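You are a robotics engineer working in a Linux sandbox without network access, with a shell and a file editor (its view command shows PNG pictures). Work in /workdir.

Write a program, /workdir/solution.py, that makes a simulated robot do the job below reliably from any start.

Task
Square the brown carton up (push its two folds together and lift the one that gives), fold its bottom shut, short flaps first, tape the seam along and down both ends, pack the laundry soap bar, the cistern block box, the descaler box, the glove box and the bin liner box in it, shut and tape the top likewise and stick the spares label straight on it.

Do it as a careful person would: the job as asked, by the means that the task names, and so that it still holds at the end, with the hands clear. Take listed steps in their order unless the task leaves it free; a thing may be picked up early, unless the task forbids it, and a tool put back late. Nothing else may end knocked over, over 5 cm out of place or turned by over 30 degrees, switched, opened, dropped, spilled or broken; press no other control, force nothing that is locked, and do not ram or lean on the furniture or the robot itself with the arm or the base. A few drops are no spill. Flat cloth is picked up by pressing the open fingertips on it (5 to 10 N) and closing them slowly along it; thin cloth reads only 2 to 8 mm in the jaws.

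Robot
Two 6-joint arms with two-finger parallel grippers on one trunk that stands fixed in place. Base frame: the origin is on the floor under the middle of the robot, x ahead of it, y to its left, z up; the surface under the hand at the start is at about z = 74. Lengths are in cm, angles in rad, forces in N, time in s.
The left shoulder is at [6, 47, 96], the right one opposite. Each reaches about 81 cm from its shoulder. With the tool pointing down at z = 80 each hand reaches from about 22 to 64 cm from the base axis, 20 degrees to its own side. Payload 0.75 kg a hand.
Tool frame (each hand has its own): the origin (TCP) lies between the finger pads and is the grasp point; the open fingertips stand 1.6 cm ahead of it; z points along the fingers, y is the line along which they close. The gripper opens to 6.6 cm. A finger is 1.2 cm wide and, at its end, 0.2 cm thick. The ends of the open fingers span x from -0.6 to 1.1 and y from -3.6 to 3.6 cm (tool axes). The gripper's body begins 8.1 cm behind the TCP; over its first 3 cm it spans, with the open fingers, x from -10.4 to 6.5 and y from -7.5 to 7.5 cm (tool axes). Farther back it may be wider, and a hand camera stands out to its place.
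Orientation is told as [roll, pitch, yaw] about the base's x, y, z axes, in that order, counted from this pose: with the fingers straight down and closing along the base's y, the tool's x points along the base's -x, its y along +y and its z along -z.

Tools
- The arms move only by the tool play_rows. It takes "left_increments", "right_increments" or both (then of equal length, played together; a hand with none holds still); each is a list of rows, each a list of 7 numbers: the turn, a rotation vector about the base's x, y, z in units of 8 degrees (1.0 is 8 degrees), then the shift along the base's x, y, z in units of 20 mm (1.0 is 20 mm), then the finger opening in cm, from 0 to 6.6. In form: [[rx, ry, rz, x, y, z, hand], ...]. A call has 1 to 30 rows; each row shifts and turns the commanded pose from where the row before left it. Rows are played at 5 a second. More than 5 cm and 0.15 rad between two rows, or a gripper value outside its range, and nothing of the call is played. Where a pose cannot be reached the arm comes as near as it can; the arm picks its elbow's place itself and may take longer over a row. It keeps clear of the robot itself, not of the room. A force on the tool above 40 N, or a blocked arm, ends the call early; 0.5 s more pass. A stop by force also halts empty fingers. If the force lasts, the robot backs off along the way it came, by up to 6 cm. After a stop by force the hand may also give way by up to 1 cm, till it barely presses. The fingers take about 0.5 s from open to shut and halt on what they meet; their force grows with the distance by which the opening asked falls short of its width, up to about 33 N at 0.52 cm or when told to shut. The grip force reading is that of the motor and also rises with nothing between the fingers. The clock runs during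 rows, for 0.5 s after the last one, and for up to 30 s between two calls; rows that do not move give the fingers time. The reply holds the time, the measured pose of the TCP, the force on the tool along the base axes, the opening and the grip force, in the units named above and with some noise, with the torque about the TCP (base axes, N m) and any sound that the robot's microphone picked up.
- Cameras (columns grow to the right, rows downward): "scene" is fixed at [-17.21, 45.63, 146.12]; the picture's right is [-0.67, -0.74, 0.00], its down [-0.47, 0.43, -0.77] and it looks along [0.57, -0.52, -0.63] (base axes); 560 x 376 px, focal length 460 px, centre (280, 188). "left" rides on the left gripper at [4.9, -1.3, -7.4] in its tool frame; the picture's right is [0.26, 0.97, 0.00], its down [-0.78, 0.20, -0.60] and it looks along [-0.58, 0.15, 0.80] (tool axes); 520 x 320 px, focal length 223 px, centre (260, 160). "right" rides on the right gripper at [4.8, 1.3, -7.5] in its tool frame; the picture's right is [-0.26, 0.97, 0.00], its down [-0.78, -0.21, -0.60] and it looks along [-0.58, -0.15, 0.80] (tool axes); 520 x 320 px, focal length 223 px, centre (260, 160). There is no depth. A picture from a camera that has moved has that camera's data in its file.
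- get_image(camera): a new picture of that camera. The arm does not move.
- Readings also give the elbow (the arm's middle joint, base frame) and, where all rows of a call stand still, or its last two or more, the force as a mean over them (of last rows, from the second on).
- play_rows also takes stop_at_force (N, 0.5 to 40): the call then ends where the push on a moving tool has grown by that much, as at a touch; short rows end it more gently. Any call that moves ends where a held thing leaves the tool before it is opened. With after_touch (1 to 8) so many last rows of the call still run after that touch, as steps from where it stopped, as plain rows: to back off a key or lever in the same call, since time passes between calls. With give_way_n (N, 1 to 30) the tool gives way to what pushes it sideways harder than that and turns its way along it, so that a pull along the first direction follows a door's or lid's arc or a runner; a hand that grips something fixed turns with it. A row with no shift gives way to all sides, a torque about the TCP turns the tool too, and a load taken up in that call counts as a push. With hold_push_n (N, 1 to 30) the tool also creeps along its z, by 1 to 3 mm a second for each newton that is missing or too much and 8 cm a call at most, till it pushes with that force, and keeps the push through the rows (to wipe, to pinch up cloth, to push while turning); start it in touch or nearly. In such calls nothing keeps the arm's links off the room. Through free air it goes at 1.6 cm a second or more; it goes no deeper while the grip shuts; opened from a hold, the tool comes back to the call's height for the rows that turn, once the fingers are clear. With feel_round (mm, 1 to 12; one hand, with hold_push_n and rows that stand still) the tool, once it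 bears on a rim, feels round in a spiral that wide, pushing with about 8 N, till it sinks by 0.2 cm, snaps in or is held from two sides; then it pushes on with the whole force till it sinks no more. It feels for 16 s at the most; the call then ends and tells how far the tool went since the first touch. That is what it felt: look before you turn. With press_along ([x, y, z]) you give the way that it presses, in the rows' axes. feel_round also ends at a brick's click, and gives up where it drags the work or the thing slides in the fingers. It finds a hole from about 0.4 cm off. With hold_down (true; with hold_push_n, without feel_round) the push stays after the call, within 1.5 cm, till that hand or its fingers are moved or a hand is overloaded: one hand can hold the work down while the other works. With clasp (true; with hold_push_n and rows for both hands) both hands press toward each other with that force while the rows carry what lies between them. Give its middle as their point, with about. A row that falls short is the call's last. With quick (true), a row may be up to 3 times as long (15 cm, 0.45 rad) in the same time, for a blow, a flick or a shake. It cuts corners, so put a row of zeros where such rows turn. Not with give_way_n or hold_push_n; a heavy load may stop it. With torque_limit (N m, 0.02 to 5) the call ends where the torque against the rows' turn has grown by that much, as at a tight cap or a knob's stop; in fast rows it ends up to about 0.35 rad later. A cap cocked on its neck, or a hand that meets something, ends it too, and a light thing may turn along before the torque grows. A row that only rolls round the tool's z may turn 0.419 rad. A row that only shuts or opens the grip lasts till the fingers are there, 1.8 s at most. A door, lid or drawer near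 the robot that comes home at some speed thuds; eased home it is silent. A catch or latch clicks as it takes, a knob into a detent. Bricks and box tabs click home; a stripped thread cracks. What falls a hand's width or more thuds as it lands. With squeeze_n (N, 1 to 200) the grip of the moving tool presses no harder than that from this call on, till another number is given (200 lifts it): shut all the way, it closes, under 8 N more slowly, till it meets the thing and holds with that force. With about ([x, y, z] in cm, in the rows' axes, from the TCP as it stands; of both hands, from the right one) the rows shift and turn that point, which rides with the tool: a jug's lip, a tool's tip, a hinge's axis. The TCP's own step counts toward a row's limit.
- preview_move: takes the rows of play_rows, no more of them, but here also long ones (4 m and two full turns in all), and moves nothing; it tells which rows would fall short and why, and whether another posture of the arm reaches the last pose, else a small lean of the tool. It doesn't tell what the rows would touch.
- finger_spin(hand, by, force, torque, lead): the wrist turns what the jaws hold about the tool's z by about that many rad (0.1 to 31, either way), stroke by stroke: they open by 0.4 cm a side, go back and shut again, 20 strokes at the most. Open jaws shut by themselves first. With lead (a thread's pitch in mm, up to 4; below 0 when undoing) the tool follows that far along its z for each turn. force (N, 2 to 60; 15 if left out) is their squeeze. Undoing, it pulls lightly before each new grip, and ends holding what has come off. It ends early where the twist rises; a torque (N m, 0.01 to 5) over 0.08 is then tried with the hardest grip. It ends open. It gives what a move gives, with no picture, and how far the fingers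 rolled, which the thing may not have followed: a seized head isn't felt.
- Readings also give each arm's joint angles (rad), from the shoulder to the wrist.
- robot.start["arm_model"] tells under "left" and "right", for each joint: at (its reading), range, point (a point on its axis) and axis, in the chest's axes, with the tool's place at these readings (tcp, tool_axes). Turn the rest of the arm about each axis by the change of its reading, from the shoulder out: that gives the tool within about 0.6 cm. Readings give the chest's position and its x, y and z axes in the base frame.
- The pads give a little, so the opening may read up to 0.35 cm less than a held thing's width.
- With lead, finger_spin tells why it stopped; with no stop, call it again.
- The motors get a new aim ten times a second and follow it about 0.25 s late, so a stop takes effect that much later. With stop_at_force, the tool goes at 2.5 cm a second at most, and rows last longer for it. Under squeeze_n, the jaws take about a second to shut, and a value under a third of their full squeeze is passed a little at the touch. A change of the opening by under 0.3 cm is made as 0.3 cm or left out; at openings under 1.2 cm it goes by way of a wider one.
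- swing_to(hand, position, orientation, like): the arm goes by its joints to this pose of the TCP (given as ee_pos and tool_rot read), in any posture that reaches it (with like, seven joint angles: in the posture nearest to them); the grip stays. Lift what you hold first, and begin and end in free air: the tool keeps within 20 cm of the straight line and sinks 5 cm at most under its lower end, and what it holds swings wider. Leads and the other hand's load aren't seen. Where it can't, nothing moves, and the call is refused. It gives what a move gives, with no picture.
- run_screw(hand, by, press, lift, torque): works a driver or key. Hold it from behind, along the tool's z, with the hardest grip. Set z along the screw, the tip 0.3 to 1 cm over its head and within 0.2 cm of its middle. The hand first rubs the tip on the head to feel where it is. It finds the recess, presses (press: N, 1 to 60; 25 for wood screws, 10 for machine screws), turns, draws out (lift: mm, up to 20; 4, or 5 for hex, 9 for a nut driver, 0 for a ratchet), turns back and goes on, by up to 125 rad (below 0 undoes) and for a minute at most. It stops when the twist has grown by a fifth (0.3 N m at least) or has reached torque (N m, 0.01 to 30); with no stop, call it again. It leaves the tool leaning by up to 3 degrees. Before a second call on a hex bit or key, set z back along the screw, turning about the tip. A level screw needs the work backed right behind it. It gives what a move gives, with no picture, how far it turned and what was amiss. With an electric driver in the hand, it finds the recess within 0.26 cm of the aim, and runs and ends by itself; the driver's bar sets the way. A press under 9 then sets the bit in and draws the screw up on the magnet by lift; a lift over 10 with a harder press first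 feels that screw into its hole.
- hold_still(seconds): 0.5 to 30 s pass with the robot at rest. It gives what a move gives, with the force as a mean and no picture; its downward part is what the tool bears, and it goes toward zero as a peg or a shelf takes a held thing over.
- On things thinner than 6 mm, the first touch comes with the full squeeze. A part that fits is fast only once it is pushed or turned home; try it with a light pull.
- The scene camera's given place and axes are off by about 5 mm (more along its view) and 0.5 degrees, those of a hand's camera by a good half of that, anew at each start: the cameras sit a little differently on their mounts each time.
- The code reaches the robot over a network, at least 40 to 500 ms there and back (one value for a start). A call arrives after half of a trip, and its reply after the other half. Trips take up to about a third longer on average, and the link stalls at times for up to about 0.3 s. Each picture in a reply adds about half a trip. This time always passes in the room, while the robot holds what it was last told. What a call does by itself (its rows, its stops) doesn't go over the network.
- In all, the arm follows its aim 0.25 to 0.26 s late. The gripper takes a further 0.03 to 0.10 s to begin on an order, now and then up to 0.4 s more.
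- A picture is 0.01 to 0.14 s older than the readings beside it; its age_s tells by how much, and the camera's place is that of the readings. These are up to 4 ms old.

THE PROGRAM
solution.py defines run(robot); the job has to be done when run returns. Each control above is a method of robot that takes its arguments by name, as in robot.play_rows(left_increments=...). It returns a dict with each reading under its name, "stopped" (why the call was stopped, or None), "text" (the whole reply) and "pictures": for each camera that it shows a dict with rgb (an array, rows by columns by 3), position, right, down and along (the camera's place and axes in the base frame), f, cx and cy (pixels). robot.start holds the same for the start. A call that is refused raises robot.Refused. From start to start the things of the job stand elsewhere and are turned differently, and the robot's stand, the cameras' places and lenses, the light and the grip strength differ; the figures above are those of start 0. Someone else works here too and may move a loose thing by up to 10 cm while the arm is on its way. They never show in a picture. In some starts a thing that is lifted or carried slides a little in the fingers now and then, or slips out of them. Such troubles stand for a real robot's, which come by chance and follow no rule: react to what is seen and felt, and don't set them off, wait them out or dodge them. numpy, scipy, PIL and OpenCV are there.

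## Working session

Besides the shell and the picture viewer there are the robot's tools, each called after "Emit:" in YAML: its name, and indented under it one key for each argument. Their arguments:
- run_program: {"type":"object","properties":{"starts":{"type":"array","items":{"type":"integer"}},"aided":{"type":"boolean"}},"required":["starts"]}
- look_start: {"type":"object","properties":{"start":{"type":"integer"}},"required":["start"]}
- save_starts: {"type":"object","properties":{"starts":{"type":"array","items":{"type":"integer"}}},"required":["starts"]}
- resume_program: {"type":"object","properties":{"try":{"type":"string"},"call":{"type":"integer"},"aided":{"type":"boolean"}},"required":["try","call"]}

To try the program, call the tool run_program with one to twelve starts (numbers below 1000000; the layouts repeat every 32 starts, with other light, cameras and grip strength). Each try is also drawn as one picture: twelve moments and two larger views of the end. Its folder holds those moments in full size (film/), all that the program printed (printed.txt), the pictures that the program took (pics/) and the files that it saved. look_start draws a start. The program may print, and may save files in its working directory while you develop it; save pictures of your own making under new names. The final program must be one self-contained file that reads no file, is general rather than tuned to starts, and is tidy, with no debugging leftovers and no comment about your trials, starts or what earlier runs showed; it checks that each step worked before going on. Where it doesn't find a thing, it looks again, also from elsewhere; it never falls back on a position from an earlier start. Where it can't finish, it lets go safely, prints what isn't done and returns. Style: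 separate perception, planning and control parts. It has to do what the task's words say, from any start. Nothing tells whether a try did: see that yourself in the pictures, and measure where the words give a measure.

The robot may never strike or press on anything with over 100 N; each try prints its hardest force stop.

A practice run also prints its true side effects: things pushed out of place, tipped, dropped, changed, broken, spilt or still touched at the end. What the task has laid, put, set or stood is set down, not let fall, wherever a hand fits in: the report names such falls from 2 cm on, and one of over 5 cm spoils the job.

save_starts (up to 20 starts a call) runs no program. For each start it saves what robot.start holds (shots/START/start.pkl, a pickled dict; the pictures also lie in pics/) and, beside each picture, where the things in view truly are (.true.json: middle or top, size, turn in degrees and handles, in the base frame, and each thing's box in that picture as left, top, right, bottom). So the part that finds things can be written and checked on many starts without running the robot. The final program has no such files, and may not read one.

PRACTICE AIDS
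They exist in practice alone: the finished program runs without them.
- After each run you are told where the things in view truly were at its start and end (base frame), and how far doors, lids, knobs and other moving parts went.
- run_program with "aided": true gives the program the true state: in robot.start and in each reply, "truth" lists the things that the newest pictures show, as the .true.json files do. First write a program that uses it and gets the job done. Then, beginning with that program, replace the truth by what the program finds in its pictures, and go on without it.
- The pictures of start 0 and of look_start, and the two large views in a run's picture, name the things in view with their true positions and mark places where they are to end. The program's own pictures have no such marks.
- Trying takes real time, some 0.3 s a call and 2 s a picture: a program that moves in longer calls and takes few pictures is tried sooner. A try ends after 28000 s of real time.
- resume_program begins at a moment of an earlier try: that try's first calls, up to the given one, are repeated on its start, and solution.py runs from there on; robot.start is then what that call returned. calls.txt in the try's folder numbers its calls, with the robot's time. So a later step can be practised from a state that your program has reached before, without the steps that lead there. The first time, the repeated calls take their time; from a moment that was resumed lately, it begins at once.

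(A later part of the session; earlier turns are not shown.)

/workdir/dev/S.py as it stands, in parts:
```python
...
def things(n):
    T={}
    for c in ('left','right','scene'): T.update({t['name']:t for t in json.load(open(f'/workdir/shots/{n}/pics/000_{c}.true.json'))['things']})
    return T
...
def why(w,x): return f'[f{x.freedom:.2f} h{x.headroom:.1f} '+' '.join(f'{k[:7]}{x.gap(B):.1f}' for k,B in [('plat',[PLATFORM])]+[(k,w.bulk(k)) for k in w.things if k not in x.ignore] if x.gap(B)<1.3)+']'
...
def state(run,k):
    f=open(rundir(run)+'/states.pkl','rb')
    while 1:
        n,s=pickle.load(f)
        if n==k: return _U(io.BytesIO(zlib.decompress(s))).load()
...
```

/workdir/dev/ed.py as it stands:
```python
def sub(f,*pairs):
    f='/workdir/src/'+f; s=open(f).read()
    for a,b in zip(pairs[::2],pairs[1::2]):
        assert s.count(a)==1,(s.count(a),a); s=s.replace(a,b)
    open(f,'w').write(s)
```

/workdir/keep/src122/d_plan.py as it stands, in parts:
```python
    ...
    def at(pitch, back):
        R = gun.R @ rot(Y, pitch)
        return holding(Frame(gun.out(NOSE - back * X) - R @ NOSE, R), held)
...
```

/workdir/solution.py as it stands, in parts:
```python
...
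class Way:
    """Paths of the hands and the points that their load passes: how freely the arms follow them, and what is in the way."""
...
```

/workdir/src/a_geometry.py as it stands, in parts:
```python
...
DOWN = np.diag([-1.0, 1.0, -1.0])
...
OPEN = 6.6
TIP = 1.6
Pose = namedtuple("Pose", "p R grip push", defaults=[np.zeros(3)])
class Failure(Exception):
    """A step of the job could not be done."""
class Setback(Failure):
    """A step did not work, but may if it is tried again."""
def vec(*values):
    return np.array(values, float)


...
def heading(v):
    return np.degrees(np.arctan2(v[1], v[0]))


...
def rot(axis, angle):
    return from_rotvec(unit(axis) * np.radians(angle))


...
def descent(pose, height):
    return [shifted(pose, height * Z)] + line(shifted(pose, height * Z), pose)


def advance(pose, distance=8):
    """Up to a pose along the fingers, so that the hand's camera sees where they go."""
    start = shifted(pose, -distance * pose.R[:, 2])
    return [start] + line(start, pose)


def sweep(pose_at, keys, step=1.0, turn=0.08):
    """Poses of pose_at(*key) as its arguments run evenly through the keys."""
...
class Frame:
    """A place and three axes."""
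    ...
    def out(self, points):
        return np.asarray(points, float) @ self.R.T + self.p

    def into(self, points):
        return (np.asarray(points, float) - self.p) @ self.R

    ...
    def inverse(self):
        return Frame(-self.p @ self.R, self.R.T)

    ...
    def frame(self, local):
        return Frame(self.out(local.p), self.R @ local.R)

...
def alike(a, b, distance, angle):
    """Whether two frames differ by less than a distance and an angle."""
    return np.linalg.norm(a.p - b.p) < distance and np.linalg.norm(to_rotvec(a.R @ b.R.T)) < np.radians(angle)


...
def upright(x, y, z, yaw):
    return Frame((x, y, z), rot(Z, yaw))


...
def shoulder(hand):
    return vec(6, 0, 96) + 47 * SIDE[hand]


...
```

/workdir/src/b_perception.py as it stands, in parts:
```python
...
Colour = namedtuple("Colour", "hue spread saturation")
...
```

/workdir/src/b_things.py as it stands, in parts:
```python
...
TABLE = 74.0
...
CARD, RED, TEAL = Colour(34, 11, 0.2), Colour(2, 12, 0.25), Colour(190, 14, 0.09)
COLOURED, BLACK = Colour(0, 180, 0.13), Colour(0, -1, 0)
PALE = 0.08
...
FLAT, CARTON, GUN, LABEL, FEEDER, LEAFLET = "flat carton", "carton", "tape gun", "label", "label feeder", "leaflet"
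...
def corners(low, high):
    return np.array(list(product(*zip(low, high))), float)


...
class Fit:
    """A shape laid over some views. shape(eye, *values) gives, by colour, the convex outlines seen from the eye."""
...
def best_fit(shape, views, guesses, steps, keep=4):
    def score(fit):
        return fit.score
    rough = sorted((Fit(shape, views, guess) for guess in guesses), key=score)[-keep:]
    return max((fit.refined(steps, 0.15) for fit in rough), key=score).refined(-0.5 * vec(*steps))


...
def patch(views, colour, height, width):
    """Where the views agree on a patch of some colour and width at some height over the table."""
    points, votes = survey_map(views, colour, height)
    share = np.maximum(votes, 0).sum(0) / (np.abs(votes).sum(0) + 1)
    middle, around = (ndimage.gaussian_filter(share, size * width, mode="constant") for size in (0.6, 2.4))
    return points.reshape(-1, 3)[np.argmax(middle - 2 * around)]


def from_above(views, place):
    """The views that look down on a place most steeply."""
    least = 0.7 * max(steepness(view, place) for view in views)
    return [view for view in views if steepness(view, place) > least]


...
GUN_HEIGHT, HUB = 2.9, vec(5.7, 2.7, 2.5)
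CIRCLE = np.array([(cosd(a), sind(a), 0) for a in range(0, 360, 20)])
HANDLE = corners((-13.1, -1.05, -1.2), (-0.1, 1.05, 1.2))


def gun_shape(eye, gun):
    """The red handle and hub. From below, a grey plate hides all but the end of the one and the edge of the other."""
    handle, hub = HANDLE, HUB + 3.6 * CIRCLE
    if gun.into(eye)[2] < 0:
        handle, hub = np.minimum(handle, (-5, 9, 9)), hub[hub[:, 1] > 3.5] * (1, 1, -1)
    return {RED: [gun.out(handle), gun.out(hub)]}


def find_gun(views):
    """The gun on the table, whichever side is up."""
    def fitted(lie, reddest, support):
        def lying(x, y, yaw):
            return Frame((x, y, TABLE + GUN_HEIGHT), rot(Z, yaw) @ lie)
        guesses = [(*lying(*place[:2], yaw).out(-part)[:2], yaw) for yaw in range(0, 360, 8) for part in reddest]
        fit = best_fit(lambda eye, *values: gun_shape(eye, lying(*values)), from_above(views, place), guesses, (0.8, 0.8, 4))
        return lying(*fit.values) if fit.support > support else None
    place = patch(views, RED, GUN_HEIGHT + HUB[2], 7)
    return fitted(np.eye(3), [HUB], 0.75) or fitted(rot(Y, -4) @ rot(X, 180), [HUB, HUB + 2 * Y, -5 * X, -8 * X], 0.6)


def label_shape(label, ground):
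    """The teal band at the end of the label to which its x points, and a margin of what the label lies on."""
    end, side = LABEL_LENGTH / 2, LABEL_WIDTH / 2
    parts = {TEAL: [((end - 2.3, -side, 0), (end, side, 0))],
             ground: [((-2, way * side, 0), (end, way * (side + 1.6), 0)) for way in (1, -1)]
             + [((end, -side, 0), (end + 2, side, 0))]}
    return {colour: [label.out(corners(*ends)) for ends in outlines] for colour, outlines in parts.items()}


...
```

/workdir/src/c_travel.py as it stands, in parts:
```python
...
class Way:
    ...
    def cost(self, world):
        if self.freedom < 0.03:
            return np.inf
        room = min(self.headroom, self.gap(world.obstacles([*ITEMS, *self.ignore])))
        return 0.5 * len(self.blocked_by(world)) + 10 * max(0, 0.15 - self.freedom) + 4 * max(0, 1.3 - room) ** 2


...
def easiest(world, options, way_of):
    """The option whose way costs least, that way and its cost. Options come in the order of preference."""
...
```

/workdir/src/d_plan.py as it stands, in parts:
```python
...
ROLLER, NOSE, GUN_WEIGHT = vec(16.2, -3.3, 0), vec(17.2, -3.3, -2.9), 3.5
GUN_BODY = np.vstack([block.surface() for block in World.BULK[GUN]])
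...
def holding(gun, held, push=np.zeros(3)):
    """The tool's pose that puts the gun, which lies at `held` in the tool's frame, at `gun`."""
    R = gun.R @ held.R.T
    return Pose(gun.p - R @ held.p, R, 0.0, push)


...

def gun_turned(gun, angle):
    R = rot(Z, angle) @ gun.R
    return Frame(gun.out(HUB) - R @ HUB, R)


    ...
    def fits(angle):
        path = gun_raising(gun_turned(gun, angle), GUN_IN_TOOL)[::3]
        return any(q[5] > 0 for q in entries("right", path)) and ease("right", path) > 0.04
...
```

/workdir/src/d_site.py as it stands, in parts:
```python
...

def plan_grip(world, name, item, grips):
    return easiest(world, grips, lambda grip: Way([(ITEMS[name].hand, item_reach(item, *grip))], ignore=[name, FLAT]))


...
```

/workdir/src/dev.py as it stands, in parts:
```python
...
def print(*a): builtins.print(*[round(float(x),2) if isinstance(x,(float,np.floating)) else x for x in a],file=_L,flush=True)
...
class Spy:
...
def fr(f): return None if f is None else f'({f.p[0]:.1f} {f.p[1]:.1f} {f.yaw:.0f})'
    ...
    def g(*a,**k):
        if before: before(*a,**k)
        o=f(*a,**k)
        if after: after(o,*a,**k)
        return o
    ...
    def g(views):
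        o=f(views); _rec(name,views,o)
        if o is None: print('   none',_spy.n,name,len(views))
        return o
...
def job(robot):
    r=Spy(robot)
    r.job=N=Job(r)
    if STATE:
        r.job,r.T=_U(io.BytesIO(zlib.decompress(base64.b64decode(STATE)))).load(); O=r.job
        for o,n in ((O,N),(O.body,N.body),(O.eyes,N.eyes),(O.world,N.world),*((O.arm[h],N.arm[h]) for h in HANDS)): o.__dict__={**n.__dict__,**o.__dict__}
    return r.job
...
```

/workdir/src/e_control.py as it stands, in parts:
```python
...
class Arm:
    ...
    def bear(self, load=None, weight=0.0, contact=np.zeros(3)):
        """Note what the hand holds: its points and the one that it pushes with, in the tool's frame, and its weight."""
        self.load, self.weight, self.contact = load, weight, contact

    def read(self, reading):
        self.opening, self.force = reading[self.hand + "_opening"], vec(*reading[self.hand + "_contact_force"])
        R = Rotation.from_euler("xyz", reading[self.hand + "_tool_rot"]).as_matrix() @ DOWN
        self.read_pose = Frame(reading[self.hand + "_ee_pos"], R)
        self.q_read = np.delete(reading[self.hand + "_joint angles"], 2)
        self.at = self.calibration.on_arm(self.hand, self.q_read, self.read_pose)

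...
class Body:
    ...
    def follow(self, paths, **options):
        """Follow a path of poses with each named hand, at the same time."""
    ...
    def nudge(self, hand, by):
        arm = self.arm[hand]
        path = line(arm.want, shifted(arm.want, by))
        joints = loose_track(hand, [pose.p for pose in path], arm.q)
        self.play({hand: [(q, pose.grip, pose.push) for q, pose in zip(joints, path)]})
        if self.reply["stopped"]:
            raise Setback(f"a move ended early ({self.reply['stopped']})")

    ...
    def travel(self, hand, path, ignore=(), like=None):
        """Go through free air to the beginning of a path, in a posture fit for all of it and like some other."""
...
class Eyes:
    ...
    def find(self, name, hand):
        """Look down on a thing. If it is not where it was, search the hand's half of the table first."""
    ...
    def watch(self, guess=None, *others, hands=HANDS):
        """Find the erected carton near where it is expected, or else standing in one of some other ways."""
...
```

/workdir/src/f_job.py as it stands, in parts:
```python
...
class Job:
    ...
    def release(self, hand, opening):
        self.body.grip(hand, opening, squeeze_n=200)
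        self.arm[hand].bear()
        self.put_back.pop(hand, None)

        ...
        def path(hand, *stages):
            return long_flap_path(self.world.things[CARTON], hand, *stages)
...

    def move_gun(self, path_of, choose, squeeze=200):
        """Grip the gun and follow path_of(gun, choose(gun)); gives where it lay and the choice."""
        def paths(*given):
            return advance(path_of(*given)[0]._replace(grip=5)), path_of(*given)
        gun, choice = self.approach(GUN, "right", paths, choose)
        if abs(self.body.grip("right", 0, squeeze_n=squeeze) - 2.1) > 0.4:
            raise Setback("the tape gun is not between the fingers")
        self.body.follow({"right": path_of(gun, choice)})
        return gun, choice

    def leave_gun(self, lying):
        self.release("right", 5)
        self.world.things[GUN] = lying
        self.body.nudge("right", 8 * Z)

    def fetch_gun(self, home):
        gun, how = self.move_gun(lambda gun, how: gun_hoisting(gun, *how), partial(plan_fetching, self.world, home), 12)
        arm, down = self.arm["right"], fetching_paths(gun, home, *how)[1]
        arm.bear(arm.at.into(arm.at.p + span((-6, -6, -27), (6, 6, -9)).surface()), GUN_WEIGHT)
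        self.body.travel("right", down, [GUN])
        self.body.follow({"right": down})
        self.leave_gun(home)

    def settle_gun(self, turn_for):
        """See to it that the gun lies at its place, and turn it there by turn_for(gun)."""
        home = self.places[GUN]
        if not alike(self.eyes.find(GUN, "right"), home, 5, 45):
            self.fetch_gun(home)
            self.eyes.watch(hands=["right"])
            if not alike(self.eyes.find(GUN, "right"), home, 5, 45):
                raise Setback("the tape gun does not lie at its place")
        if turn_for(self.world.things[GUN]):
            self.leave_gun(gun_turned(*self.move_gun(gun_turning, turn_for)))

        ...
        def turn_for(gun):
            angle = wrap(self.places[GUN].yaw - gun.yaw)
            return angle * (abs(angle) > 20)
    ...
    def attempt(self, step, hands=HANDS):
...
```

```bash
cd /workdir && export OMP_NUM_THREADS=1 && PYTHONPATH=dev python3 - <<'E'
from ed import sub
s=open('src/b_things.py').read()
a=s.index('def find_gun(views):'); b=s.index('def label_shape')
new='''def roll_shape(eye, gun):
    return {RED_OR_BROWN: [gun.out(ROLL[ROLL[:, 1] > 3.5] if gun.into(eye)[2] < -8 else ROLL)]}


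def find_gun(views):
    """The gun on the table, whichever way it lies. Its red parts tell where it is, and its roll which way is meant."""
    def fitted(roll, pitch, height):
        def lying(x, y, yaw):
            R = rot(Z, yaw) @ rot(Y, pitch) @ rot(X, roll)
            return Frame((x, y, TABLE + height - R[2, :2] @ HUB[:2]), R)
        guesses = [(*lying(*place[:2], yaw).out(-part)[:2], yaw) for yaw in range(0, 360, 8) for part in (HUB, -5 * X, -9 * X)]
        fit = best_fit(lambda eye, *values: gun_shape(eye, lying(*values)), from_above(views, place), guesses, (0.8, 0.8, 4))
        gun = lying(*fit.values)
        return fit.score + Fit(lambda eye: roll_shape(eye, gun), fit.views, ()).score, fit.support > (0.55 if roll else 0.75), gun
    place = patch(views, RED, GUN_HEIGHT + HUB[2], 7)
    _, seen, gun = max((fitted(*lie) for lie in GUN_LIES), key=lambda found: found[0])
    return gun if seen else None


'''
open('src/b_things.py','w').write(s[:a]+new+s[b:])
sub('b_things.py','''HANDLE = corners((-13.1, -1.05, -1.2), (-0.1, 1.05, 1.2))
''','''HANDLE = corners((-13.1, -1.05, -1.2), (-0.1, 1.05, 1.2))
ROLL = np.vstack([HUB * (1, 1, side) + 5.3 * CIRCLE for side in (1, -1)])
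# Roll, pitch and the height of the roll's middle: the right side up, upside down, and on edge with the handle down or propped up.
GUN_LIES = [(0, 0, GUN_HEIGHT), (180, -4, 3.1), (-90, -21, 5.4), (-90, 0, 5.4)]
''','COLOURED, BLACK = Colour(0, 180, 0.13), Colour(0, -1, 0)','RED_OR_BROWN, COLOURED, BLACK = Colour(18, 28, 0.2), Colour(0, 180, 0.13), Colour(0, -1, 0)')
sub('d_plan.py','''def gun_turned(gun, angle):''','''def gun_toppled(gun, side):
    """Where the gun that stands on edge comes to lie if it falls toward its top (1) or its bottom (-1)."""
    way = side * gun.R[:, 2]
    edge, R = vec(*gun.out(HUB * (1, 1, side))[:2], TABLE), rot(np.cross(Z, way), 90)
    return Frame(edge + R @ (gun.p - edge), R @ gun.R)


def gun_toppling(gun, side, tilt, lean):
    """The shut fingers push the top of its roll over."""
    top = gun.out(HUB * (1, 1, 0)) + 3.8 * Z
    R = rot(Z, heading(top - shoulder("right"))) @ rot(X, lean) @ rot(Y, -tilt) @ DOWN
    return sweep(lambda pushed, raised: Pose(top + pushed * side * gun.R[:, 2] + raised * Z - TIP * R[:, 2], R, 0.0),
                 [(-5.5, 5), (-5.5, 0), (3.5, 0), (3.5, 7)], 0.7)


def gun_turned(gun, angle):''')
sub('d_site.py','''def plan_grip(world''','''def plan_toppling(world):
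    def way(option):
        return Way([("right", gun_toppling(gun, *option)[::3])], [gun_toppled(gun, option[0]).out(ROLL)], [GUN])
    gun = world.things[GUN]
    return easiest(world, product((-1, 1), (20, 40, 0), (0, 25, -25)), way)[0]


def plan_grip(world''')
sub('f_job.py','''    def settle_gun(self, turn_for):
        """See to it that the gun lies at its place, and turn it there by turn_for(gun)."""
        home = self.places[GUN]
        if not alike(self.eyes.find(GUN, "right"), home, 5, 45):
            self.fetch_gun(home)
            self.eyes.watch(hands=["right"])
            if not alike(self.eyes.find(GUN, "right"), home, 5, 45):
                raise Setback("the tape gun does not lie at its place")
        if turn_for''','''    def topple_gun(self):
        gun, how = self.world.things[GUN], plan_toppling(self.world)
        self.body.travel("right", gun_toppling(gun, *how))
        self.body.follow({"right": gun_toppling(gun, *how)})
        self.world.things[GUN] = gun_toppled(gun, how[0])

    def bring_gun_home(self):
        """If it is not there, look till two sightings agree, lay it flat if it stands on edge, and fetch it."""
        for _ in range(9):
            before, gun = self.world.things[GUN], self.eyes.find(GUN, "right")
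            if alike(gun, self.places[GUN], 5, 45):
                return
            if alike(gun, before, 4, 20) and abs(gun.R[2, 2]) < 0.5:
                self.topple_gun()
            elif alike(gun, before, 4, 20):
                self.fetch_gun(self.places[GUN])
                self.eyes.watch(hands=["right"])
        raise Failure("the tape gun does not come to lie at its place")

    def settle_gun(self, turn_for):
        """See to it that the gun lies at its place, and turn it there by turn_for(gun)."""
        self.bring_gun_home()
        if turn_for''')
E
grep -n "^STEPS\|STEPS=" dev/b src/*.py | cut -c1-400; sed -n '/^def alike/,/^$/p' src/a_geometry.py; grep -n "STEP\|Trying\|take_gun" runs/151_start111/log.txt | tail -4;  grep -n "STEP\|Trying\|take_gun\|_gun" runs/134_start52/log.txt | tail -5; grep -n "STEP\|Trying\|_gun" runs/151_start109/log.txt | tail -12
```

```text
dev/b:16:print("STEPS='park pack slide_flat square_up stand_up carry shut_and_tape fold_short_flap shut_long_flaps fetch_gun settle_gun take_gun lay_gun tape_seam stick_label'.split()")
def alike(a, b, distance, angle):
    """Whether two frames differ by less than a distance and an angle."""
    return np.linalg.norm(a.p - b.p) < distance and np.linalg.norm(to_rotvec(a.R @ b.R.T)) < np.radians(angle)

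29:197 take_gun
32:Trying again: the tape gun has slipped out of the fingers.
35:235 take_gun
49:EXC Failure('the fingers do not get round the tape gun') [('run', 2576), ('attempt', 2394), ('g', 2486), ('shut_and_tape', 2164), ('attempt', 2394), ('g', 2486), ('tape_seam', 2301), ('g', 2486), ('take_gun', 2257), ('g', 2486), ('settle_gun', 2238), ('g', 2486), ('fetch_gun', 2227), ('move_gun', 2215), ('approach', 1966)]
86:Trying again: a swing ended early (stopped (right hand): the held thing left the tool; the commanded pose is now the measured one).
89:597 take_gun
90:597 settle_gun
92:607 fetch_gun
94:EXC Failure('the tape gun is not to be seen') [('run', 2471), ('attempt', 2305), ('g', 2395), ('shut_and_tape', 2099), ('attempt', 2305), ('g', 2395), ('tape_seam', 2224), ('g', 2395), ('take_gun', 2191), ('g', 2395), ('settle_gun', 2171), ('g', 2395), ('fetch_gun', 2160), ('move_gun', 2148), ('approach', 1907), ('g', 2395), ('find', 1828)]
140:802 take_gun
141:802 settle_gun
143:812 fetch_gun
148:Trying again: the tape gun is not between the fingers.
151:839 take_gun
152:839 settle_gun
154:849 fetch_gun
159:Trying again: the tape gun is not between the fingers.
162:876 take_gun
163:876 settle_gun
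165:886 fetch_gun
170:EXC Setback('the tape gun is not between the fingers') [('run', 2576), ('attempt', 2400), ('g', 2486), ('shut_and_tape', 2164), ('attempt', 2400), ('g', 2486), ('tape_seam', 2301), ('g', 2486), ('take_gun', 2257), ('g', 2486), ('settle_gun', 2238), ('g', 2486), ('fetch_gun', 2227), ('move_gun', 2217)]
```

```bash
cd /workdir && sed -i 's/fetch_gun settle_gun/fetch_gun topple_gun settle_gun/' dev/b && cat > dev/home <<'F'
#!/bin/bash
cd /workdir; dev/b $1 $2 <<'E'
def run(robot):
    J=job(robot)
    J.attempt(J.bring_gun_home,['right']); print('DONE',_spy.T['red tape gun'],fr(J.places[GUN]))
E
F
chmod +x dev/home; dev/home 151_start111 235; cat dev/b | head -30
```

```text
#!/bin/bash
# b [k] [RUN CALL]
rm -f /workdir/v/a.png
cd /workdir; if [ "$1" = k ]; then shift; else cat > src/exp.py; fi
python3 - $1 $2 > /tmp/state.py <<'P'
import sys,glob,pickle,base64
st=None; n=int(sys.argv[2]) if len(sys.argv)>2 else 0
if n:
    try:
        f=open(sorted(glob.glob(f'runs/{sys.argv[1]}*'))[0]+'/states.pkl','rb')
        while st is None:
            k,s=pickle.load(f)
            if k==n: st=base64.b64encode(s).decode()
    except (OSError,EOFError): print('no state',file=sys.stderr)
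print(f'\nFROM={n}; STATE={st!r}; VERB=0')
print("STEPS='park pack slide_flat square_up stand_up carry shut_and_tape fold_short_flap shut_long_flaps fetch_gun topple_gun settle_gun take_gun lay_gun tape_seam stick_label'.split()")
P
cat src/[a-f]*_*.py /tmp/state.py src/dev.py src/exp.py src/devend.py > solution.py
python3 dev/names.py solution.py
```

Emit:
resume_program:
  try: "151_start111"
  call: 235
  aided: true

```text
start 111: the program ran to its end; ended at 785 s after 86 calls; force stops 0; side effects: sp carton back bottom is still touched; sp carton front bottom is still touched; picture: runs/152_start111/film.png
truly, at the start (base frame, cm): brown carton middle [41.7, -5.9, 74.2], turned -65.0 degrees; laundry soap bar middle [40.5, 34.4, 75.7], turned -8.0 degrees; brown carton inside top [37.5, -7.9, 82.8], turned -65.0 degrees; cistern block box middle [43.8, 17.5, 75.5], turned 105.0 degrees; descaler box middle [33.1, 15.8, 75.8], turned -149.0 degrees; glove box middle [34.5, -40.7, 75.9], turned -17.0 degrees; bin liner box middle [56.4, -38.0, 76.0], turned 28.0 degrees; spares label middle [57.6, 14.2, 81.5], turned -80.0 degrees; brown carton front bottom flap middle [33.0, -10.0, 74.2], turned to 0.0 degrees (shut 90.0, open 0.0); brown carton left bottom flap middle [31.9, -6.7, 74.9], turned to 0.0 degrees (shut 90.0, open 0.0); brown carton back bottom flap middle [40.3, -25.4, 75.2], turned to 0.0 degrees (shut 90.0, open 0.0); brown carton left wall middle [40.2, -2.8, 74.9], turned to 2.0 degrees (shut 90.0, open 0.0); brown carton back wall middle [49.0, -21.3, 75.2], turned to 178.0 degrees (shut 90.0, open 0.0); brown carton left top flap middle [48.6, 1.2, 74.9], turned to 0.0 degrees (shut 90.0, open 0.0); brown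 carton front top flap middle [50.4, -1.8, 74.2], turned to 0.0 degrees (shut 90.0, open 0.0); brown carton back top flap middle [57.7, -17.2, 75.2], turned to 0.0 degrees (shut 90.0, open 0.0)
truly, at the end (base frame, cm): brown carton middle [34.4, 3.0, 87.9], turned 180.0 degrees; laundry soap bar middle [40.5, 34.4, 75.7], turned -8.0 degrees; brown carton inside top [34.3, -5.7, 92.6], turned 180.0 degrees; cistern block box middle [43.8, 17.5, 75.5], turned 105.0 degrees; descaler box middle [33.1, 15.8, 75.8], turned -149.0 degrees; glove box middle [34.5, -40.7, 75.9], turned -17.0 degrees; bin liner box middle [54.2, -43.9, 76.0], turned -27.0 degrees; spares label middle [57.6, 14.2, 81.5], turned -80.0 degrees; brown carton back bottom flap middle [33.7, -10.0, 93.3], turned to 88.9 degrees (shut 90.0, open 0.0); brown carton front bottom flap middle [34.4, -1.3, 93.3], turned to 88.4 degrees (shut 90.0, open 0.0); brown carton back wall middle [33.7, -14.3, 87.9], turned to 92.3 degrees (shut 90.0, open 0.0); red tape gun middle [55.9, -25.8, 80.2], turned -175.0 degrees; brown carton left bottom flap middle [41.9, -5.5, 92.8], turned to 89.7 degrees (shut 90.0, open 0.0); brown carton right top flap middle [21.8, -5.6, 78.7], turned to -0.0 degrees (shut 90.0, open 0.0); brown carton left wall middle [46.2, -5.7, 87.9], turned to 87.7 degrees (shut 90.0, open 0.0); brown carton back top flap middle [33.7, -14.2, 78.3], turned to 1.2 degrees (shut 90.0, open 0.0)
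truly, parts that move: brown carton front bottom flap turns from 90 (shut) to 0 (open) degrees: 0 at the start, -1.1 to 90.3 on the way, 88.4 at the end; brown carton left bottom flap turns from 90 (shut) to 0 (open) degrees: 0 at the start, 0 to 136.8 on the way, 89.7 at the end; brown carton back bottom flap turns from 90 (shut) to 0 (open) degrees: 0 at the start, -2.4 to 90.3 on the way, 88.9 at the end; brown carton left wall turns from 90 (shut) to 0 (open) degrees: 2 at the start, 2 to 135 on the way, 87.7 at the end; brown carton back wall turns from 90 (shut) to 0 (open) degrees: 178 at the start, 45 to 178 on the way, 92.3 at the end; brown carton left top flap turns from 90 (shut) to 0 (open) degrees: 0 at the start, 0 to 0 on the way, 0 at the end; brown carton front top flap turns from 90 (shut) to 0 (open) degrees: 0 at the start, 0 to 2.8 on the way, 1.2 at the end; brown carton back top flap turns from 90 (shut) to 0 (open) degrees: 0 at the start, -0.6 to 3.6 on the way, 1.2 at the end
```

```bash
cd /workdir && dev/l 300
```

```text
/workdir/runs/152_start111 321 785.1 s play_rows
   f 243 tape gu (56.9 -25.9 -179) e(-1.0 -3.4 -10)
   f 248 tape gu (58.0 -22.9 -168) e(0.1 -0.3 1)
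   f 253 tape gu (58.0 -22.9 -169) e(0.2 -0.3 0)
253 topple_gun
   f 261 tape gu (59.2 -27.4 -146) e(0.0 -0.6 -1)
   f 266 tape gu (59.0 -27.4 -145) e(-0.1 -0.6 0)
266 topple_gun
   f 274 tape gu (57.9 -24.4 -170) e(-0.1 -0.3 1)
   f 279 tape gu (57.8 -24.4 -171) e(-0.1 -0.3 -0)
279 topple_gun
   f 287 tape gu (59.1 -29.0 -148) e(-0.0 -0.6 -1)
   none 292 tape gun 3
   f 318 tape gu (58.8 -28.9 -147) e(-0.3 -0.5 0)
318 topple_gun
EXC Failure('the tape gun does not come to lie at its place') [('run', 2629), ('attempt', 2448), ('bring_gun_home', 2291)]
```

```bash
cd /workdir && PYTHONPATH=dev python3 - <<'E'
from ed import sub
sub('d_plan.py','''    """The shut fingers push the top of its roll over."""
    top = gun.out(HUB * (1, 1, 0)) + 3.8 * Z
    R = rot(Z, heading(top - shoulder("right"))) @ rot(X, lean) @ rot(Y, -tilt) @ DOWN
    return sweep(lambda pushed, raised: Pose(top + pushed * side * gun.R[:, 2] + raised * Z - TIP * R[:, 2], R, 0.0),
                 [(-5.5, 5), (-5.5, 0), (3.5, 0), (3.5, 7)], 0.7)''','''    """The shut fingers push its roll over. They rise as they push, or it would only slide."""
    middle = gun.out(HUB * (1, 1, 0))
    R = rot(Z, heading(middle - shoulder("right"))) @ rot(X, lean) @ rot(Y, -tilt) @ DOWN
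    return sweep(lambda pushed, raised: Pose(middle + pushed * side * gun.R[:, 2] + raised * Z - TIP * R[:, 2], R, 0.0),
                 [(-5.5, 9), (-5.5, 0), (-3.5, 0), (1, 4), (5, 5.3), (5, 11)], 0.7)''')
E
dev/home 151_start111 235; cat > dev/r <<'E'
#!/bin/bash
# nothing
E
```

```text
(no output)
```

Emit:
resume_program:
  try: "151_start111"
  call: 235
  aided: true

```text
start 111: the program ran to its end; ended at 692 s after 41 calls; force stops 0; side effects: sp carton back bottom is still touched; sp carton front bottom is still touched; picture: runs/153_start111/film.png
truly, at the start (base frame, cm): brown carton middle [41.7, -5.9, 74.2], turned -65.0 degrees; laundry soap bar middle [40.5, 34.4, 75.7], turned -8.0 degrees; brown carton inside top [37.5, -7.9, 82.8], turned -65.0 degrees; cistern block box middle [43.8, 17.5, 75.5], turned 105.0 degrees; descaler box middle [33.1, 15.8, 75.8], turned -149.0 degrees; glove box middle [34.5, -40.7, 75.9], turned -17.0 degrees; bin liner box middle [56.4, -38.0, 76.0], turned 28.0 degrees; spares label middle [57.6, 14.2, 81.5], turned -80.0 degrees; brown carton front bottom flap middle [33.0, -10.0, 74.2], turned to 0.0 degrees (shut 90.0, open 0.0); brown carton left bottom flap middle [31.9, -6.7, 74.9], turned to 0.0 degrees (shut 90.0, open 0.0); brown carton back bottom flap middle [40.3, -25.4, 75.2], turned to 0.0 degrees (shut 90.0, open 0.0); brown carton left wall middle [40.2, -2.8, 74.9], turned to 2.0 degrees (shut 90.0, open 0.0); brown carton back wall middle [49.0, -21.3, 75.2], turned to 178.0 degrees (shut 90.0, open 0.0); brown carton left top flap middle [48.6, 1.2, 74.9], turned to 0.0 degrees (shut 90.0, open 0.0); brown carton front top flap middle [50.4, -1.8, 74.2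], turned to 0.0 degrees (shut 90.0, open 0.0); brown carton back top flap middle [57.7, -17.2, 75.2], turned to 0.0 degrees (shut 90.0, open 0.0)
truly, at the end (base frame, cm): laundry soap bar middle [40.5, 34.4, 75.7], turned -8.0 degrees; brown carton inside top [34.2, -5.4, 92.6], turned -178.0 degrees; cistern block box middle [43.8, 17.5, 75.5], turned 105.0 degrees; glove box middle [34.5, -40.7, 75.9], turned -17.0 degrees; bin liner box middle [54.2, -43.9, 76.0], turned -27.0 degrees; spares label middle [57.6, 14.2, 81.5], turned -80.0 degrees; brown carton right bottom flap middle [26.1, -5.8, 92.8], turned to 89.7 degrees (shut 90.0, open 0.0); brown carton back bottom flap middle [33.7, -9.8, 93.3], turned to 89.1 degrees (shut 90.0, open 0.0); brown carton front bottom flap middle [34.1, -1.1, 93.3], turned to 88.5 degrees (shut 90.0, open 0.0); brown carton right wall middle [21.7, -5.8, 87.9], turned to 87.7 degrees (shut 90.0, open 0.0); brown carton back wall middle [33.8, -14.1, 87.9], turned to 92.3 degrees (shut 90.0, open 0.0); brown carton left bottom flap middle [41.8, -5.1, 92.8], turned to 89.7 degrees (shut 90.0, open 0.0); brown carton right top flap middle [21.7, -5.8, 78.7], turned to -0.0 degrees (shut 90.0, open 0.0); brown carton left wall middle [46.1, -5.1, 87.9], turned to 87.7 degrees (shut 90.0, open 0.0); red tape gun middle [52.6, -15.3, 76.9], turned -155.0 degrees; brown carton back top flap middle [33.8, -14.0, 78.3], turned to 2.3 degrees (shut 90.0, open 0.0)
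truly, parts that move: brown carton front bottom flap turns from 90 (shut) to 0 (open) degrees: 0 at the start, 0 to 88.8 on the way, 88.5 at the end; brown carton left bottom flap turns from 90 (shut) to 0 (open) degrees: 0 at the start, 0 to 89.7 on the way, 89.7 at the end; brown carton back bottom flap turns from 90 (shut) to 0 (open) degrees: 0 at the start, 0 to 89.4 on the way, 89.1 at the end; brown carton left wall turns from 90 (shut) to 0 (open) degrees: 2 at the start, 2 to 87.7 on the way, 87.7 at the end; brown carton back wall turns from 90 (shut) to 0 (open) degrees: 178 at the start, 92.3 to 178 on the way, 92.3 at the end; brown carton left top flap turns from 90 (shut) to 0 (open) degrees: 0 at the start, 0 to 0 on the way, 0 at the end; brown carton front top flap turns from 90 (shut) to 0 (open) degrees: 0 at the start, 0 to 0 on the way, 0 at the end; brown carton back top flap turns from 90 (shut) to 0 (open) degrees: 0 at the start, 0 to 2.3 on the way, 2.3 at the end
```

```bash
cd /workdir && dev/l 300
```

```text
/workdir/runs/153_start111 276 691.8 s get_image
   f 245 tape gu (58.0 -22.8 -169) e(0.2 -0.3 0)
   f 250 tape gu (58.0 -22.9 -169) e(0.2 -0.3 0)
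250 topple_gun
   f 258 tape gu (58.4 -28.1 -147) e(-0.0 -0.5 -1)
   f 263 tape gu (58.3 -27.9 -146) e(-0.0 -0.4 -0)
263 topple_gun
276 fetch_gun
EXC Failure('the right arm finds no way to where it has to go') [('run', 2629), ('attempt', 2448), ('bring_gun_home', 2289), ('g', 2540), ('fetch_gun', 2267), ('move_gun', 2255), ('approach', 1999), ('travel', 1840)]
```

```bash
cd /workdir && export OMP_NUM_THREADS=1 && cat dev/slips.py | head -30; timeout 500 python3 dev/slips.py 60 2>&1 | cut -c1-200 | tail -50
```

```text
exec(open('/workdir/dev/S.py').read())
import re
for d in sorted(glob.glob('runs/1[0-9][0-9]_*')):
    if int(d[5:8])<int(sys.argv[1]) or not os.path.exists(d+'/log.txt'): continue
    L=open(d+'/log.txt').read()
    if not L.strip(): continue
    try: off=int(L.split()[0])
    except: continue
    ms=list(re.finditer(r'! (\d+) .*(left the tool|leaves the tool|no longer|slipped|held thing)',L))
    if not ms: continue
    R=replies(d[5:])
    for m in ms:
        n=int(m[1]); prev=re.findall(r'^\d+ ([a-z_]+.*)$',L[:m.start()],re.M)[-1]
        h='left' if '(left' in m[0] else 'right'
        g=[t for r in R[n-off:n-off+25] for t in r.get('truth') or [] if t['name']=='red tape gun']
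        print(d[5:],n,prev,h[0],'t',R[n-off]['clock'],vec(*R[n-off-1][h+'_ee_pos']).round(),vec(*R[n-off][h+'_ee_pos']).round(),(g[-1]['centre'],g[-1]['tilt']) if g and 'gun' in prev or 'tape' in prev else '')
104_start0 106 park glove b r t 307.6 [ 46. -34.  77.] [ 46. -34.  84.] 
123_start58 627 lay_gun r t 1605.5 [ 52. -44. 103.] [ 31. -61. 114.] ([24.0, -67.6, 76.9], 0)
127_start37 75 park bin lin r t 203.0 [ 50. -24.  78.] [ 50. -24.  85.] 
127_start37 402 pack cistern l t 1041.3 [34. 45. 84.] [44. 22. 98.] 
127_start41 314 lay_gun r t 814.3 [ 34. -65.  98.] [ 35. -65.  94.] ([21.3, -62.1, 76.7], 174)
134_start46 65 park laundry l t 191.5 [40. 17. 77.] [40. 17. 83.] 
134_start52 586 settle_gun r t 1574.0 [ 51. -44. 103.] [ 51. -34. 106.] ([53.8, -23.6, 80.5], 90)
134_start54 67 park laundry l t 217.1 [36. 25. 77.] [37. 25. 84.] 
138_start48 79 park glove b r t 211.3 [ 42. -48.  78.] [ 42. -48.  84.] 
138_start48 462 park descale l t 1156.8 [36. 14. 77.] [36. 14. 84.] 
138_start52 380 pack cistern l t 1032.7 [27. 38. 77.] [27. 38. 84.] 
138_start57 65 park laundry l t 178.5 [30. 11. 77.] [30. 11. 84.] 
138_start57 337 lay_gun r t 878.6 [ 52. -44. 103.] [ 37. -61. 110.] 
138_start57 567 pack bin lin r t 1417.6 [ 54. -37.  78.] [ 54. -38.  84.] 
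145_start64 229 settle_gun r t 574.2 [ 52.  -6. 117.] [ 52.  -6. 108.] ([70.7, -8.6, 81.6], 90)
145_start65 421 pack cistern l t 1122.5 [29. 21. 84.] [32. 11. 94.] 
145_start69 66 park laundry l t 199.4 [38. 29. 77.] [38. 29. 84.] 
148_start76 65 park laundry l t 183.3 [40. 10. 77.] [40. 10. 84.] 
148_start76 364 pack laundry l t 960.8 [45. 30. 77.] [45. 30. 84.] 
148_start80 458 park descale l t 1141.4 [38. 14. 77.] [38. 14. 84.] 
148_start81 442 park descale l t 1165.1 [28. 36. 78.] [28. 36. 83.] 
151_start109 685 fetch_gun r t 1647.3 [ 52. -46.  97.] [ 58. -46. 101.] ([48.7, -44.3, 78.9], 90)
151_start110 263 settle_gun r t 757.4 [ 46. -55.  77.] [ 42. -57.  82.] ([55.9, -55.1, 86.9], 56)
151_start110 504 pack descale l t 1450.6 [34. 41. 84.] [40. 38. 87.] 
151_start111 224 settle_gun r t 597.0 [ 50. -33. 106.] [ 46. -27. 112.] ([56.1, -21.6, 80.0], 90)
```

```bash
cd /workdir && export OMP_NUM_THREADS=1 && PYTHONPATH=dev python3 - <<'E'
from ed import sub
def cut(f,a,b,new):
    s=open('src/'+f).read(); i=s.index(a); j=s.index(b,i); open('src/'+f,'w').write(s[:i]+new+s[j:])
cut('d_plan.py','def gun_toppled','def gun_turned','''def toppled(gun, angle):
    """The gun that stands on edge, tipped toward its top by an angle."""
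    edge, R = vec(*gun.out(HUB * (1, 1, np.sign(angle)))[:2], TABLE), rot(np.cross(Z, gun.R[:, 2]), angle)
    return Frame(edge + R @ (gun.p - edge), R @ gun.R)


def toppling_paths(gun, home, spin, side, tilt, turn):
    """Paths that lift the gun by the roll that it stands on and tip it over at its home, and how it then lies."""
    R = rot(gun.R[:, 2], tilt) @ rot(Z, gun.yaw + turn) @ DOWN
    grasp = Pose(gun.out((*HUB[:2], -0.2)) - 4.4 * R[:, 2], R, 0.0)
    held, stood = Frame(*grasp[:2]).inverse.frame(gun), Frame(gun.p, rot(Z, home.yaw + spin - gun.yaw) @ gun.R)
    stood = Frame(stood.p + (home.out((0, 2, 0)) - toppled(stood, 90 * side).out((2, 2, 0))) * (1, 1, 0), stood.R)
    over = sweep(lambda angle: holding(toppled(stood, angle), held), [(0,), (48 * side,)])
    return descent(grasp, 6)[::-1], descent(over[0], 6) + over[1:], toppled(stood, 90 * side)


''')
cut('d_site.py','def plan_toppling','def plan_grip','''def plan_toppling(world, home, gun):
    def way(option):
        up, down, _ = toppling_paths(gun, home, *option)
        return Way([("right", path[::2]) for path in (advance(up[0]._replace(grip=OPEN)) + up, down)], ignore=[GUN])
    return easiest(world, product((0, 180), (-1, 1), (0, 20, -20, 40, -40), (0, 180)), way)[0]


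''')
cut('f_job.py','    def topple_gun','    def settle_gun','''    def topple_gun(self, home):
        gun, how = self.move_gun(lambda gun, how: toppling_paths(gun, home, *how)[0], partial(plan_toppling, self.world, home), 5.4)
        arm, (_, down, lying) = self.arm["right"], toppling_paths(gun, home, *how)
        arm.bear(arm.at.into(gun.out(GUN_BODY) + 6 * Z), GUN_WEIGHT)
        self.body.travel("right", down, [GUN])
        self.body.follow({"right": down})
        self.leave_gun(lying, OPEN, -arm.at.R[:, 2])

    def bring_gun_home(self):
        """If it is not there, look till two sightings agree, and fetch it."""
        home = self.places[GUN]
        for _ in range(9):
            before, gun = self.world.things[GUN], self.eyes.find(GUN, "right")
            if alike(gun, home, 5, 45):
                return
            if alike(gun, before, 4, 20):
                (self.topple_gun if abs(gun.R[2, 2]) < 0.5 else self.fetch_gun)(home)
                self.eyes.watch(hands=["right"])
        raise Failure("the tape gun does not come to lie at its place")

''')
sub('f_job.py','''    def move_gun(self, path_of, choose, squeeze=200):
        """Grip the gun and follow path_of(gun, choose(gun)); gives where it lay and the choice."""
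        def paths(*given):
            return advance(path_of(*given)[0]._replace(grip=5)), path_of(*given)''','''    def move_gun(self, path_of, choose, width=2.1, squeeze=200):
        """Grip the gun where it has some width and follow path_of(gun, choose(gun)); gives where it lay and the choice."""
        def paths(*given):
            return advance(path_of(*given)[0]._replace(grip=min(width + 2.9, OPEN))), path_of(*given)''',
'squeeze_n=squeeze) - 2.1) > 0.4','squeeze_n=squeeze) - width) > 0.4',
'''    def leave_gun(self, lying):
        self.release("right", 5)
        self.world.things[GUN] = lying
        self.body.nudge("right", 8 * Z)''','''    def leave_gun(self, lying, opening=5, way=Z):
        self.release("right", opening)
        self.world.things[GUN] = lying
        self.body.nudge("right", 8 * way)''',
'partial(plan_fetching, self.world, home), 12)','partial(plan_fetching, self.world, home), squeeze=12)')
E
cat > /tmp/a.py <<'E'
exec(open('/workdir/dev/S.py').read())
for run,k,n in (('151_start111',235,257),('134_start52',597,607),('151_start109',802,788),('145_start64',246,246)):
    J,T=state(run,k); w=J.world
    for n,_,(V,o),T in fits(run,'tape gun',(n,)): g=find_gun(V)
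    home=J.places[GUN]
    if home.R[2,2]<0: home=upright(42,-55,76.9,0)
    t=time.time(); how=plan_toppling(w,home,g); up,down,l=toppling_paths(g,home,*how)
    x=Way([("right", path[::2]) for path in (advance(up[0]._replace(grip=OPEN)) + up, down)], ignore=[GUN])
    print(run,g.p,round(g.yaw),home.p,round(home.yaw),how,x.cost(w),why(w,x),l.p,l.R[2],round(time.time()-t,1))
E
python3 /tmp/a.py; dev/home 151_start111 235
```

```text
151_start111 [ 57.94 -21.17  82.1 ] -167 [ 41.99 -57.46  76.9 ] -10 (0, -1, 20, 0) 0.0 [f0.20 h6.9 ] [ 40.02 -57.1   76.5 ] [-0. -0.  1.] 0.0
134_start52 [ 58.7  -25.07  79.88] 163 [ 40.76 -50.61  76.9 ] -8 (0, -1, 0, 0) 0.0 [f0.45 h7.9 ] [ 38.33 -49.39  76.5 ] [-0.  0.  1.] 0.0
151_start109 [ 46.47 -43.31  79.88] -20 [ 42.  -55.   76.9] 0 (0, -1, 0, 0) 0.0 [f0.51 h7.9 ] [ 39.42 -54.15  76.5 ] [-0. -0.  1.] 0.0
145_start64 [73.2  -7.74 82.1 ] 158 [ 42.3  -54.28  76.9 ] 13 (0, -1, 0, 0) inf [f-1.00 h7.9 ] [ 40.35 -54.72  76.5 ] [-0.  0.  1.] 0.1
```

```bash
cd /workdir && sed -i 's/home.out((0, 2, 0)) - toppled/home.out((2, 2, 0)) - toppled/' src/d_plan.py; dev/home 151_start111 235
```

```text
(no output)
```

Emit:
resume_program:
  try: "151_start111"
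  call: 235
  aided: true

```text
start 111: the program ran to its end; ended at 769 s after 60 calls; force stops 0; side effects: sp carton back bottom is still touched; sp carton front bottom is still touched; picture: runs/154_start111/film.png
truly, at the start (base frame, cm): brown carton middle [41.7, -5.9, 74.2], turned -65.0 degrees; laundry soap bar middle [40.5, 34.4, 75.7], turned -8.0 degrees; brown carton inside top [37.5, -7.9, 82.8], turned -65.0 degrees; cistern block box middle [43.8, 17.5, 75.5], turned 105.0 degrees; descaler box middle [33.1, 15.8, 75.8], turned -149.0 degrees; glove box middle [34.5, -40.7, 75.9], turned -17.0 degrees; bin liner box middle [56.4, -38.0, 76.0], turned 28.0 degrees; spares label middle [57.6, 14.2, 81.5], turned -80.0 degrees; brown carton front bottom flap middle [33.0, -10.0, 74.2], turned to 0.0 degrees (shut 90.0, open 0.0); brown carton left bottom flap middle [31.9, -6.7, 74.9], turned to 0.0 degrees (shut 90.0, open 0.0); brown carton back bottom flap middle [40.3, -25.4, 75.2], turned to 0.0 degrees (shut 90.0, open 0.0); brown carton left wall middle [40.2, -2.8, 74.9], turned to 2.0 degrees (shut 90.0, open 0.0); brown carton back wall middle [49.0, -21.3, 75.2], turned to 178.0 degrees (shut 90.0, open 0.0); brown carton left top flap middle [48.6, 1.2, 74.9], turned to 0.0 degrees (shut 90.0, open 0.0); brown carton front top flap middle [50.4, -1.8, 74.2], turned to 0.0 degrees (shut 90.0, open 0.0); brown carton back top flap middle [57.7, -17.2, 75.2], turned to 0.0 degrees (shut 90.0, open 0.0)
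truly, at the end (base frame, cm): laundry soap bar middle [40.5, 34.4, 75.7], turned -8.0 degrees; glove box middle [34.5, -40.7, 75.9], turned -17.0 degrees; bin liner box middle [54.2, -43.9, 76.0], turned -27.0 degrees; spares label middle [57.6, 14.2, 81.5], turned -80.0 degrees; brown carton back bottom flap middle [33.7, -10.0, 93.3], turned to 89.0 degrees (shut 90.0, open 0.0); brown carton front bottom flap middle [34.4, -1.3, 93.3], turned to 88.5 degrees (shut 90.0, open 0.0); brown carton right wall middle [21.8, -5.6, 87.9], turned to 87.7 degrees (shut 90.0, open 0.0); brown carton back wall middle [33.7, -14.3, 87.9], turned to 92.3 degrees (shut 90.0, open 0.0); brown carton left bottom flap middle [41.9, -5.5, 92.8], turned to 89.7 degrees (shut 90.0, open 0.0); brown carton left wall middle [46.2, -5.7, 87.9], turned to 87.7 degrees (shut 90.0, open 0.0); red tape gun middle [55.9, -23.0, 80.4], turned -169.0 degrees; brown carton right top flap middle [21.8, -5.6, 78.7], turned to -0.0 degrees (shut 90.0, open 0.0); brown carton back top flap middle [33.7, -14.2, 78.3], turned to 1.1 degrees (shut 90.0, open 0.0); carton leaflet middle [77.2, -18.7, 87.3], turned -95.0 degrees; label feeder middle [60.2, 14.6, 77.7], turned -80.0 degrees
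truly, parts that move: brown carton front bottom flap turns from 90 (shut) to 0 (open) degrees: 0 at the start, 0 to 88.8 on the way, 88.5 at the end; brown carton left bottom flap turns from 90 (shut) to 0 (open) degrees: 0 at the start, 0 to 89.7 on the way, 89.7 at the end; brown carton back bottom flap turns from 90 (shut) to 0 (open) degrees: 0 at the start, 0 to 89.4 on the way, 89 at the end; brown carton left wall turns from 90 (shut) to 0 (open) degrees: 2 at the start, 2 to 87.7 on the way, 87.7 at the end; brown carton back wall turns from 90 (shut) to 0 (open) degrees: 178 at the start, 92.3 to 178 on the way, 92.3 at the end; brown carton left top flap turns from 90 (shut) to 0 (open) degrees: 0 at the start, 0 to 0 on the way, 0 at the end; brown carton front top flap turns from 90 (shut) to 0 (open) degrees: 0 at the start, 0 to 0 on the way, 0 at the end; brown carton back top flap turns from 90 (shut) to 0 (open) degrees: 0 at the start, 0 to 1.2 on the way, 1.1 at the end
```

```bash
cd /workdir && dev/l 300; dev/home 134_start52 597
```

```text
/workdir/runs/154_start111 295 768.6 s get_image
   f 245 tape gu (58.0 -22.8 -169) e(0.2 -0.3 0)
   f 250 tape gu (58.0 -22.9 -168) e(0.2 -0.3 1)
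250 topple_gun
   g 253 tape gu e(0.2 -0.3 1) -> None
   f 259 tape gu (58.0 -22.9 -168) e(0.2 -0.3 1)
   g 262 tape gu e(0.2 -0.3 1) -> None
   f 268 tape gu (58.0 -22.9 -168) e(0.2 -0.3 1)
   g 271 tape gu e(0.2 -0.3 1) -> None
   f 277 tape gu (58.0 -22.9 -168) e(0.1 -0.3 1)
   g 280 tape gu e(0.1 -0.3 1) -> None
   f 286 tape gu (58.0 -22.9 -169) e(0.1 -0.3 0)
   g 289 tape gu e(0.1 -0.3 0) -> None
   f 295 tape gu (58.0 -22.9 -168) e(0.1 -0.3 1)
EXC Failure('the fingers do not get round the tape gun') [('run', 2631), ('attempt', 2450), ('bring_gun_home', 2291), ('g', 2542), ('topple_gun', 2276), ('move_gun', 2256), ('approach', 2007)]
```

Emit:
resume_program:
  try: "134_start52"
  call: 597
  aided: true

```text
start 52: the program ran to its end; ended at 1671 s after 39 calls; force stops 1, the hardest at 45 N; side effects: sp carton back top is still touched; sp carton front top is still touched; picture: runs/155_start52/film.png
truly, at the start (base frame, cm): brown carton middle [35.0, -0.4, 74.2], turned -101.0 degrees; laundry soap bar middle [31.8, 22.2, 75.7], turned -26.0 degrees; brown carton inside top [30.3, 0.5, 82.8], turned -101.0 degrees; cistern block box middle [27.4, 36.3, 75.5], turned 111.0 degrees; descaler box middle [38.1, 44.2, 75.8], turned -16.0 degrees; glove box middle [33.3, -33.5, 75.9], turned -20.0 degrees; bin liner box middle [61.3, -32.0, 76.0], turned 21.0 degrees; spares label middle [50.6, 23.2, 81.5], turned -58.0 degrees; brown carton back wall middle [31.9, -17.1, 75.2], turned to 178.0 degrees (shut 90.0, open 0.0); brown carton left wall middle [35.6, 3.1, 74.9], turned to 2.0 degrees (shut 90.0, open 0.0); brown carton back top flap middle [41.3, -18.9, 75.2], turned to 0.0 degrees (shut 90.0, open 0.0); label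 feeder middle [52.8, 24.6, 77.7], turned -58.0 degrees; brown carton front top flap middle [44.4, -2.2, 74.2], turned to 0.0 degrees (shut 90.0, open 0.0); brown carton back bottom flap middle [22.4, -15.3, 75.2], turned to 0.0 degrees (shut 90.0, open 0.0); brown carton left top flap middle [44.7, 1.4, 74.9], turned to 0.0 degrees (shut 90.0, open 0.0); brown carton front bottom flap middle [25.5, 1.4, 74.2], turned to 0.0 degrees (shut 90.0, open 0.0)
truly, at the end (base frame, cm): brown carton middle [40.0, 2.3, 79.5], turned -3.0 degrees; laundry soap bar middle [45.8, -11.5, 76.4], turned -3.0 degrees; cistern block box middle [33.6, -12.0, 76.2], turned -3.0 degrees; descaler box middle [50.4, 38.7, 75.8], turned -11.0 degrees; spares label middle [50.6, 23.2, 81.5], turned -58.0 degrees; brown carton left top flap middle [32.1, -5.8, 84.4], turned to 89.7 degrees (shut 90.0, open 0.0); brown carton back top flap middle [40.0, -10.7, 84.8], turned to 90.0 degrees (shut 90.0, open 0.0); brown carton front top flap middle [39.8, -2.0, 84.9], turned to 88.8 degrees (shut 90.0, open 0.0); brown carton left wall middle [27.8, -5.8, 79.5], turned to 87.7 degrees (shut 90.0, open 0.0); red tape gun middle [42.7, -50.8, 76.9], turned -16.0 degrees; label feeder middle [52.8, 24.6, 77.7], turned -58.0 degrees; carton leaflet middle [75.8, -1.2, 87.3], turned -92.0 degrees
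truly, parts that move: brown carton back wall turns from 90 (shut) to 0 (open) degrees: 178 at the start, 45 to 178 on the way, 92.3 at the end; brown carton left wall turns from 90 (shut) to 0 (open) degrees: 2 at the start, 2 to 135 on the way, 87.7 at the end; brown carton back top flap turns from 90 (shut) to 0 (open) degrees: 0 at the start, -1.3 to 90.1 on the way, 90 at the end; brown carton front top flap turns from 90 (shut) to 0 (open) degrees: 0 at the start, -1.5 to 90.3 on the way, 88.8 at the end; brown carton back bottom flap turns from 90 (shut) to 0 (open) degrees: 0 at the start, -0.9 to 90.3 on the way, 90 at the end; brown carton left top flap turns from 90 (shut) to 0 (open) degrees: 0 at the start, -1.2 to 130.6 on the way, 89.7 at the end; brown carton front bottom flap turns from 90 (shut) to 0 (open) degrees: 0 at the start, 0 to 90.3 on the way, 90 at the end; brown carton left bottom flap turns from 90 (shut) to 0 (open) degrees: 0 at the start, 0 to 135.9 on the way, 89.7 at the end
```

```bash
cd /workdir && dev/l 300
```

```text
/workdir/runs/155_start52 636 1670.5 s get_image
612 fetch_gun
   c 631 3 (40.2 -6.2 -3) sh3 [90 90 89 89] e[ 0.3  0.1 -0. ] y-3.0 B bt90 ft89 lt90 rt90 lw88
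DONE {'name': 'red tape gun', 'centre': [42.7, -50.8, 76.9], 'size': [30.7, 12.5, 5.8], 'yaw': -16.0, 'tilt': 0, 'foot_top_z': [74.0, 79.8], 'handles': [[33.2, -49.9, 76.9]], 'n': 636} (40.8 -50.6 -8)
```

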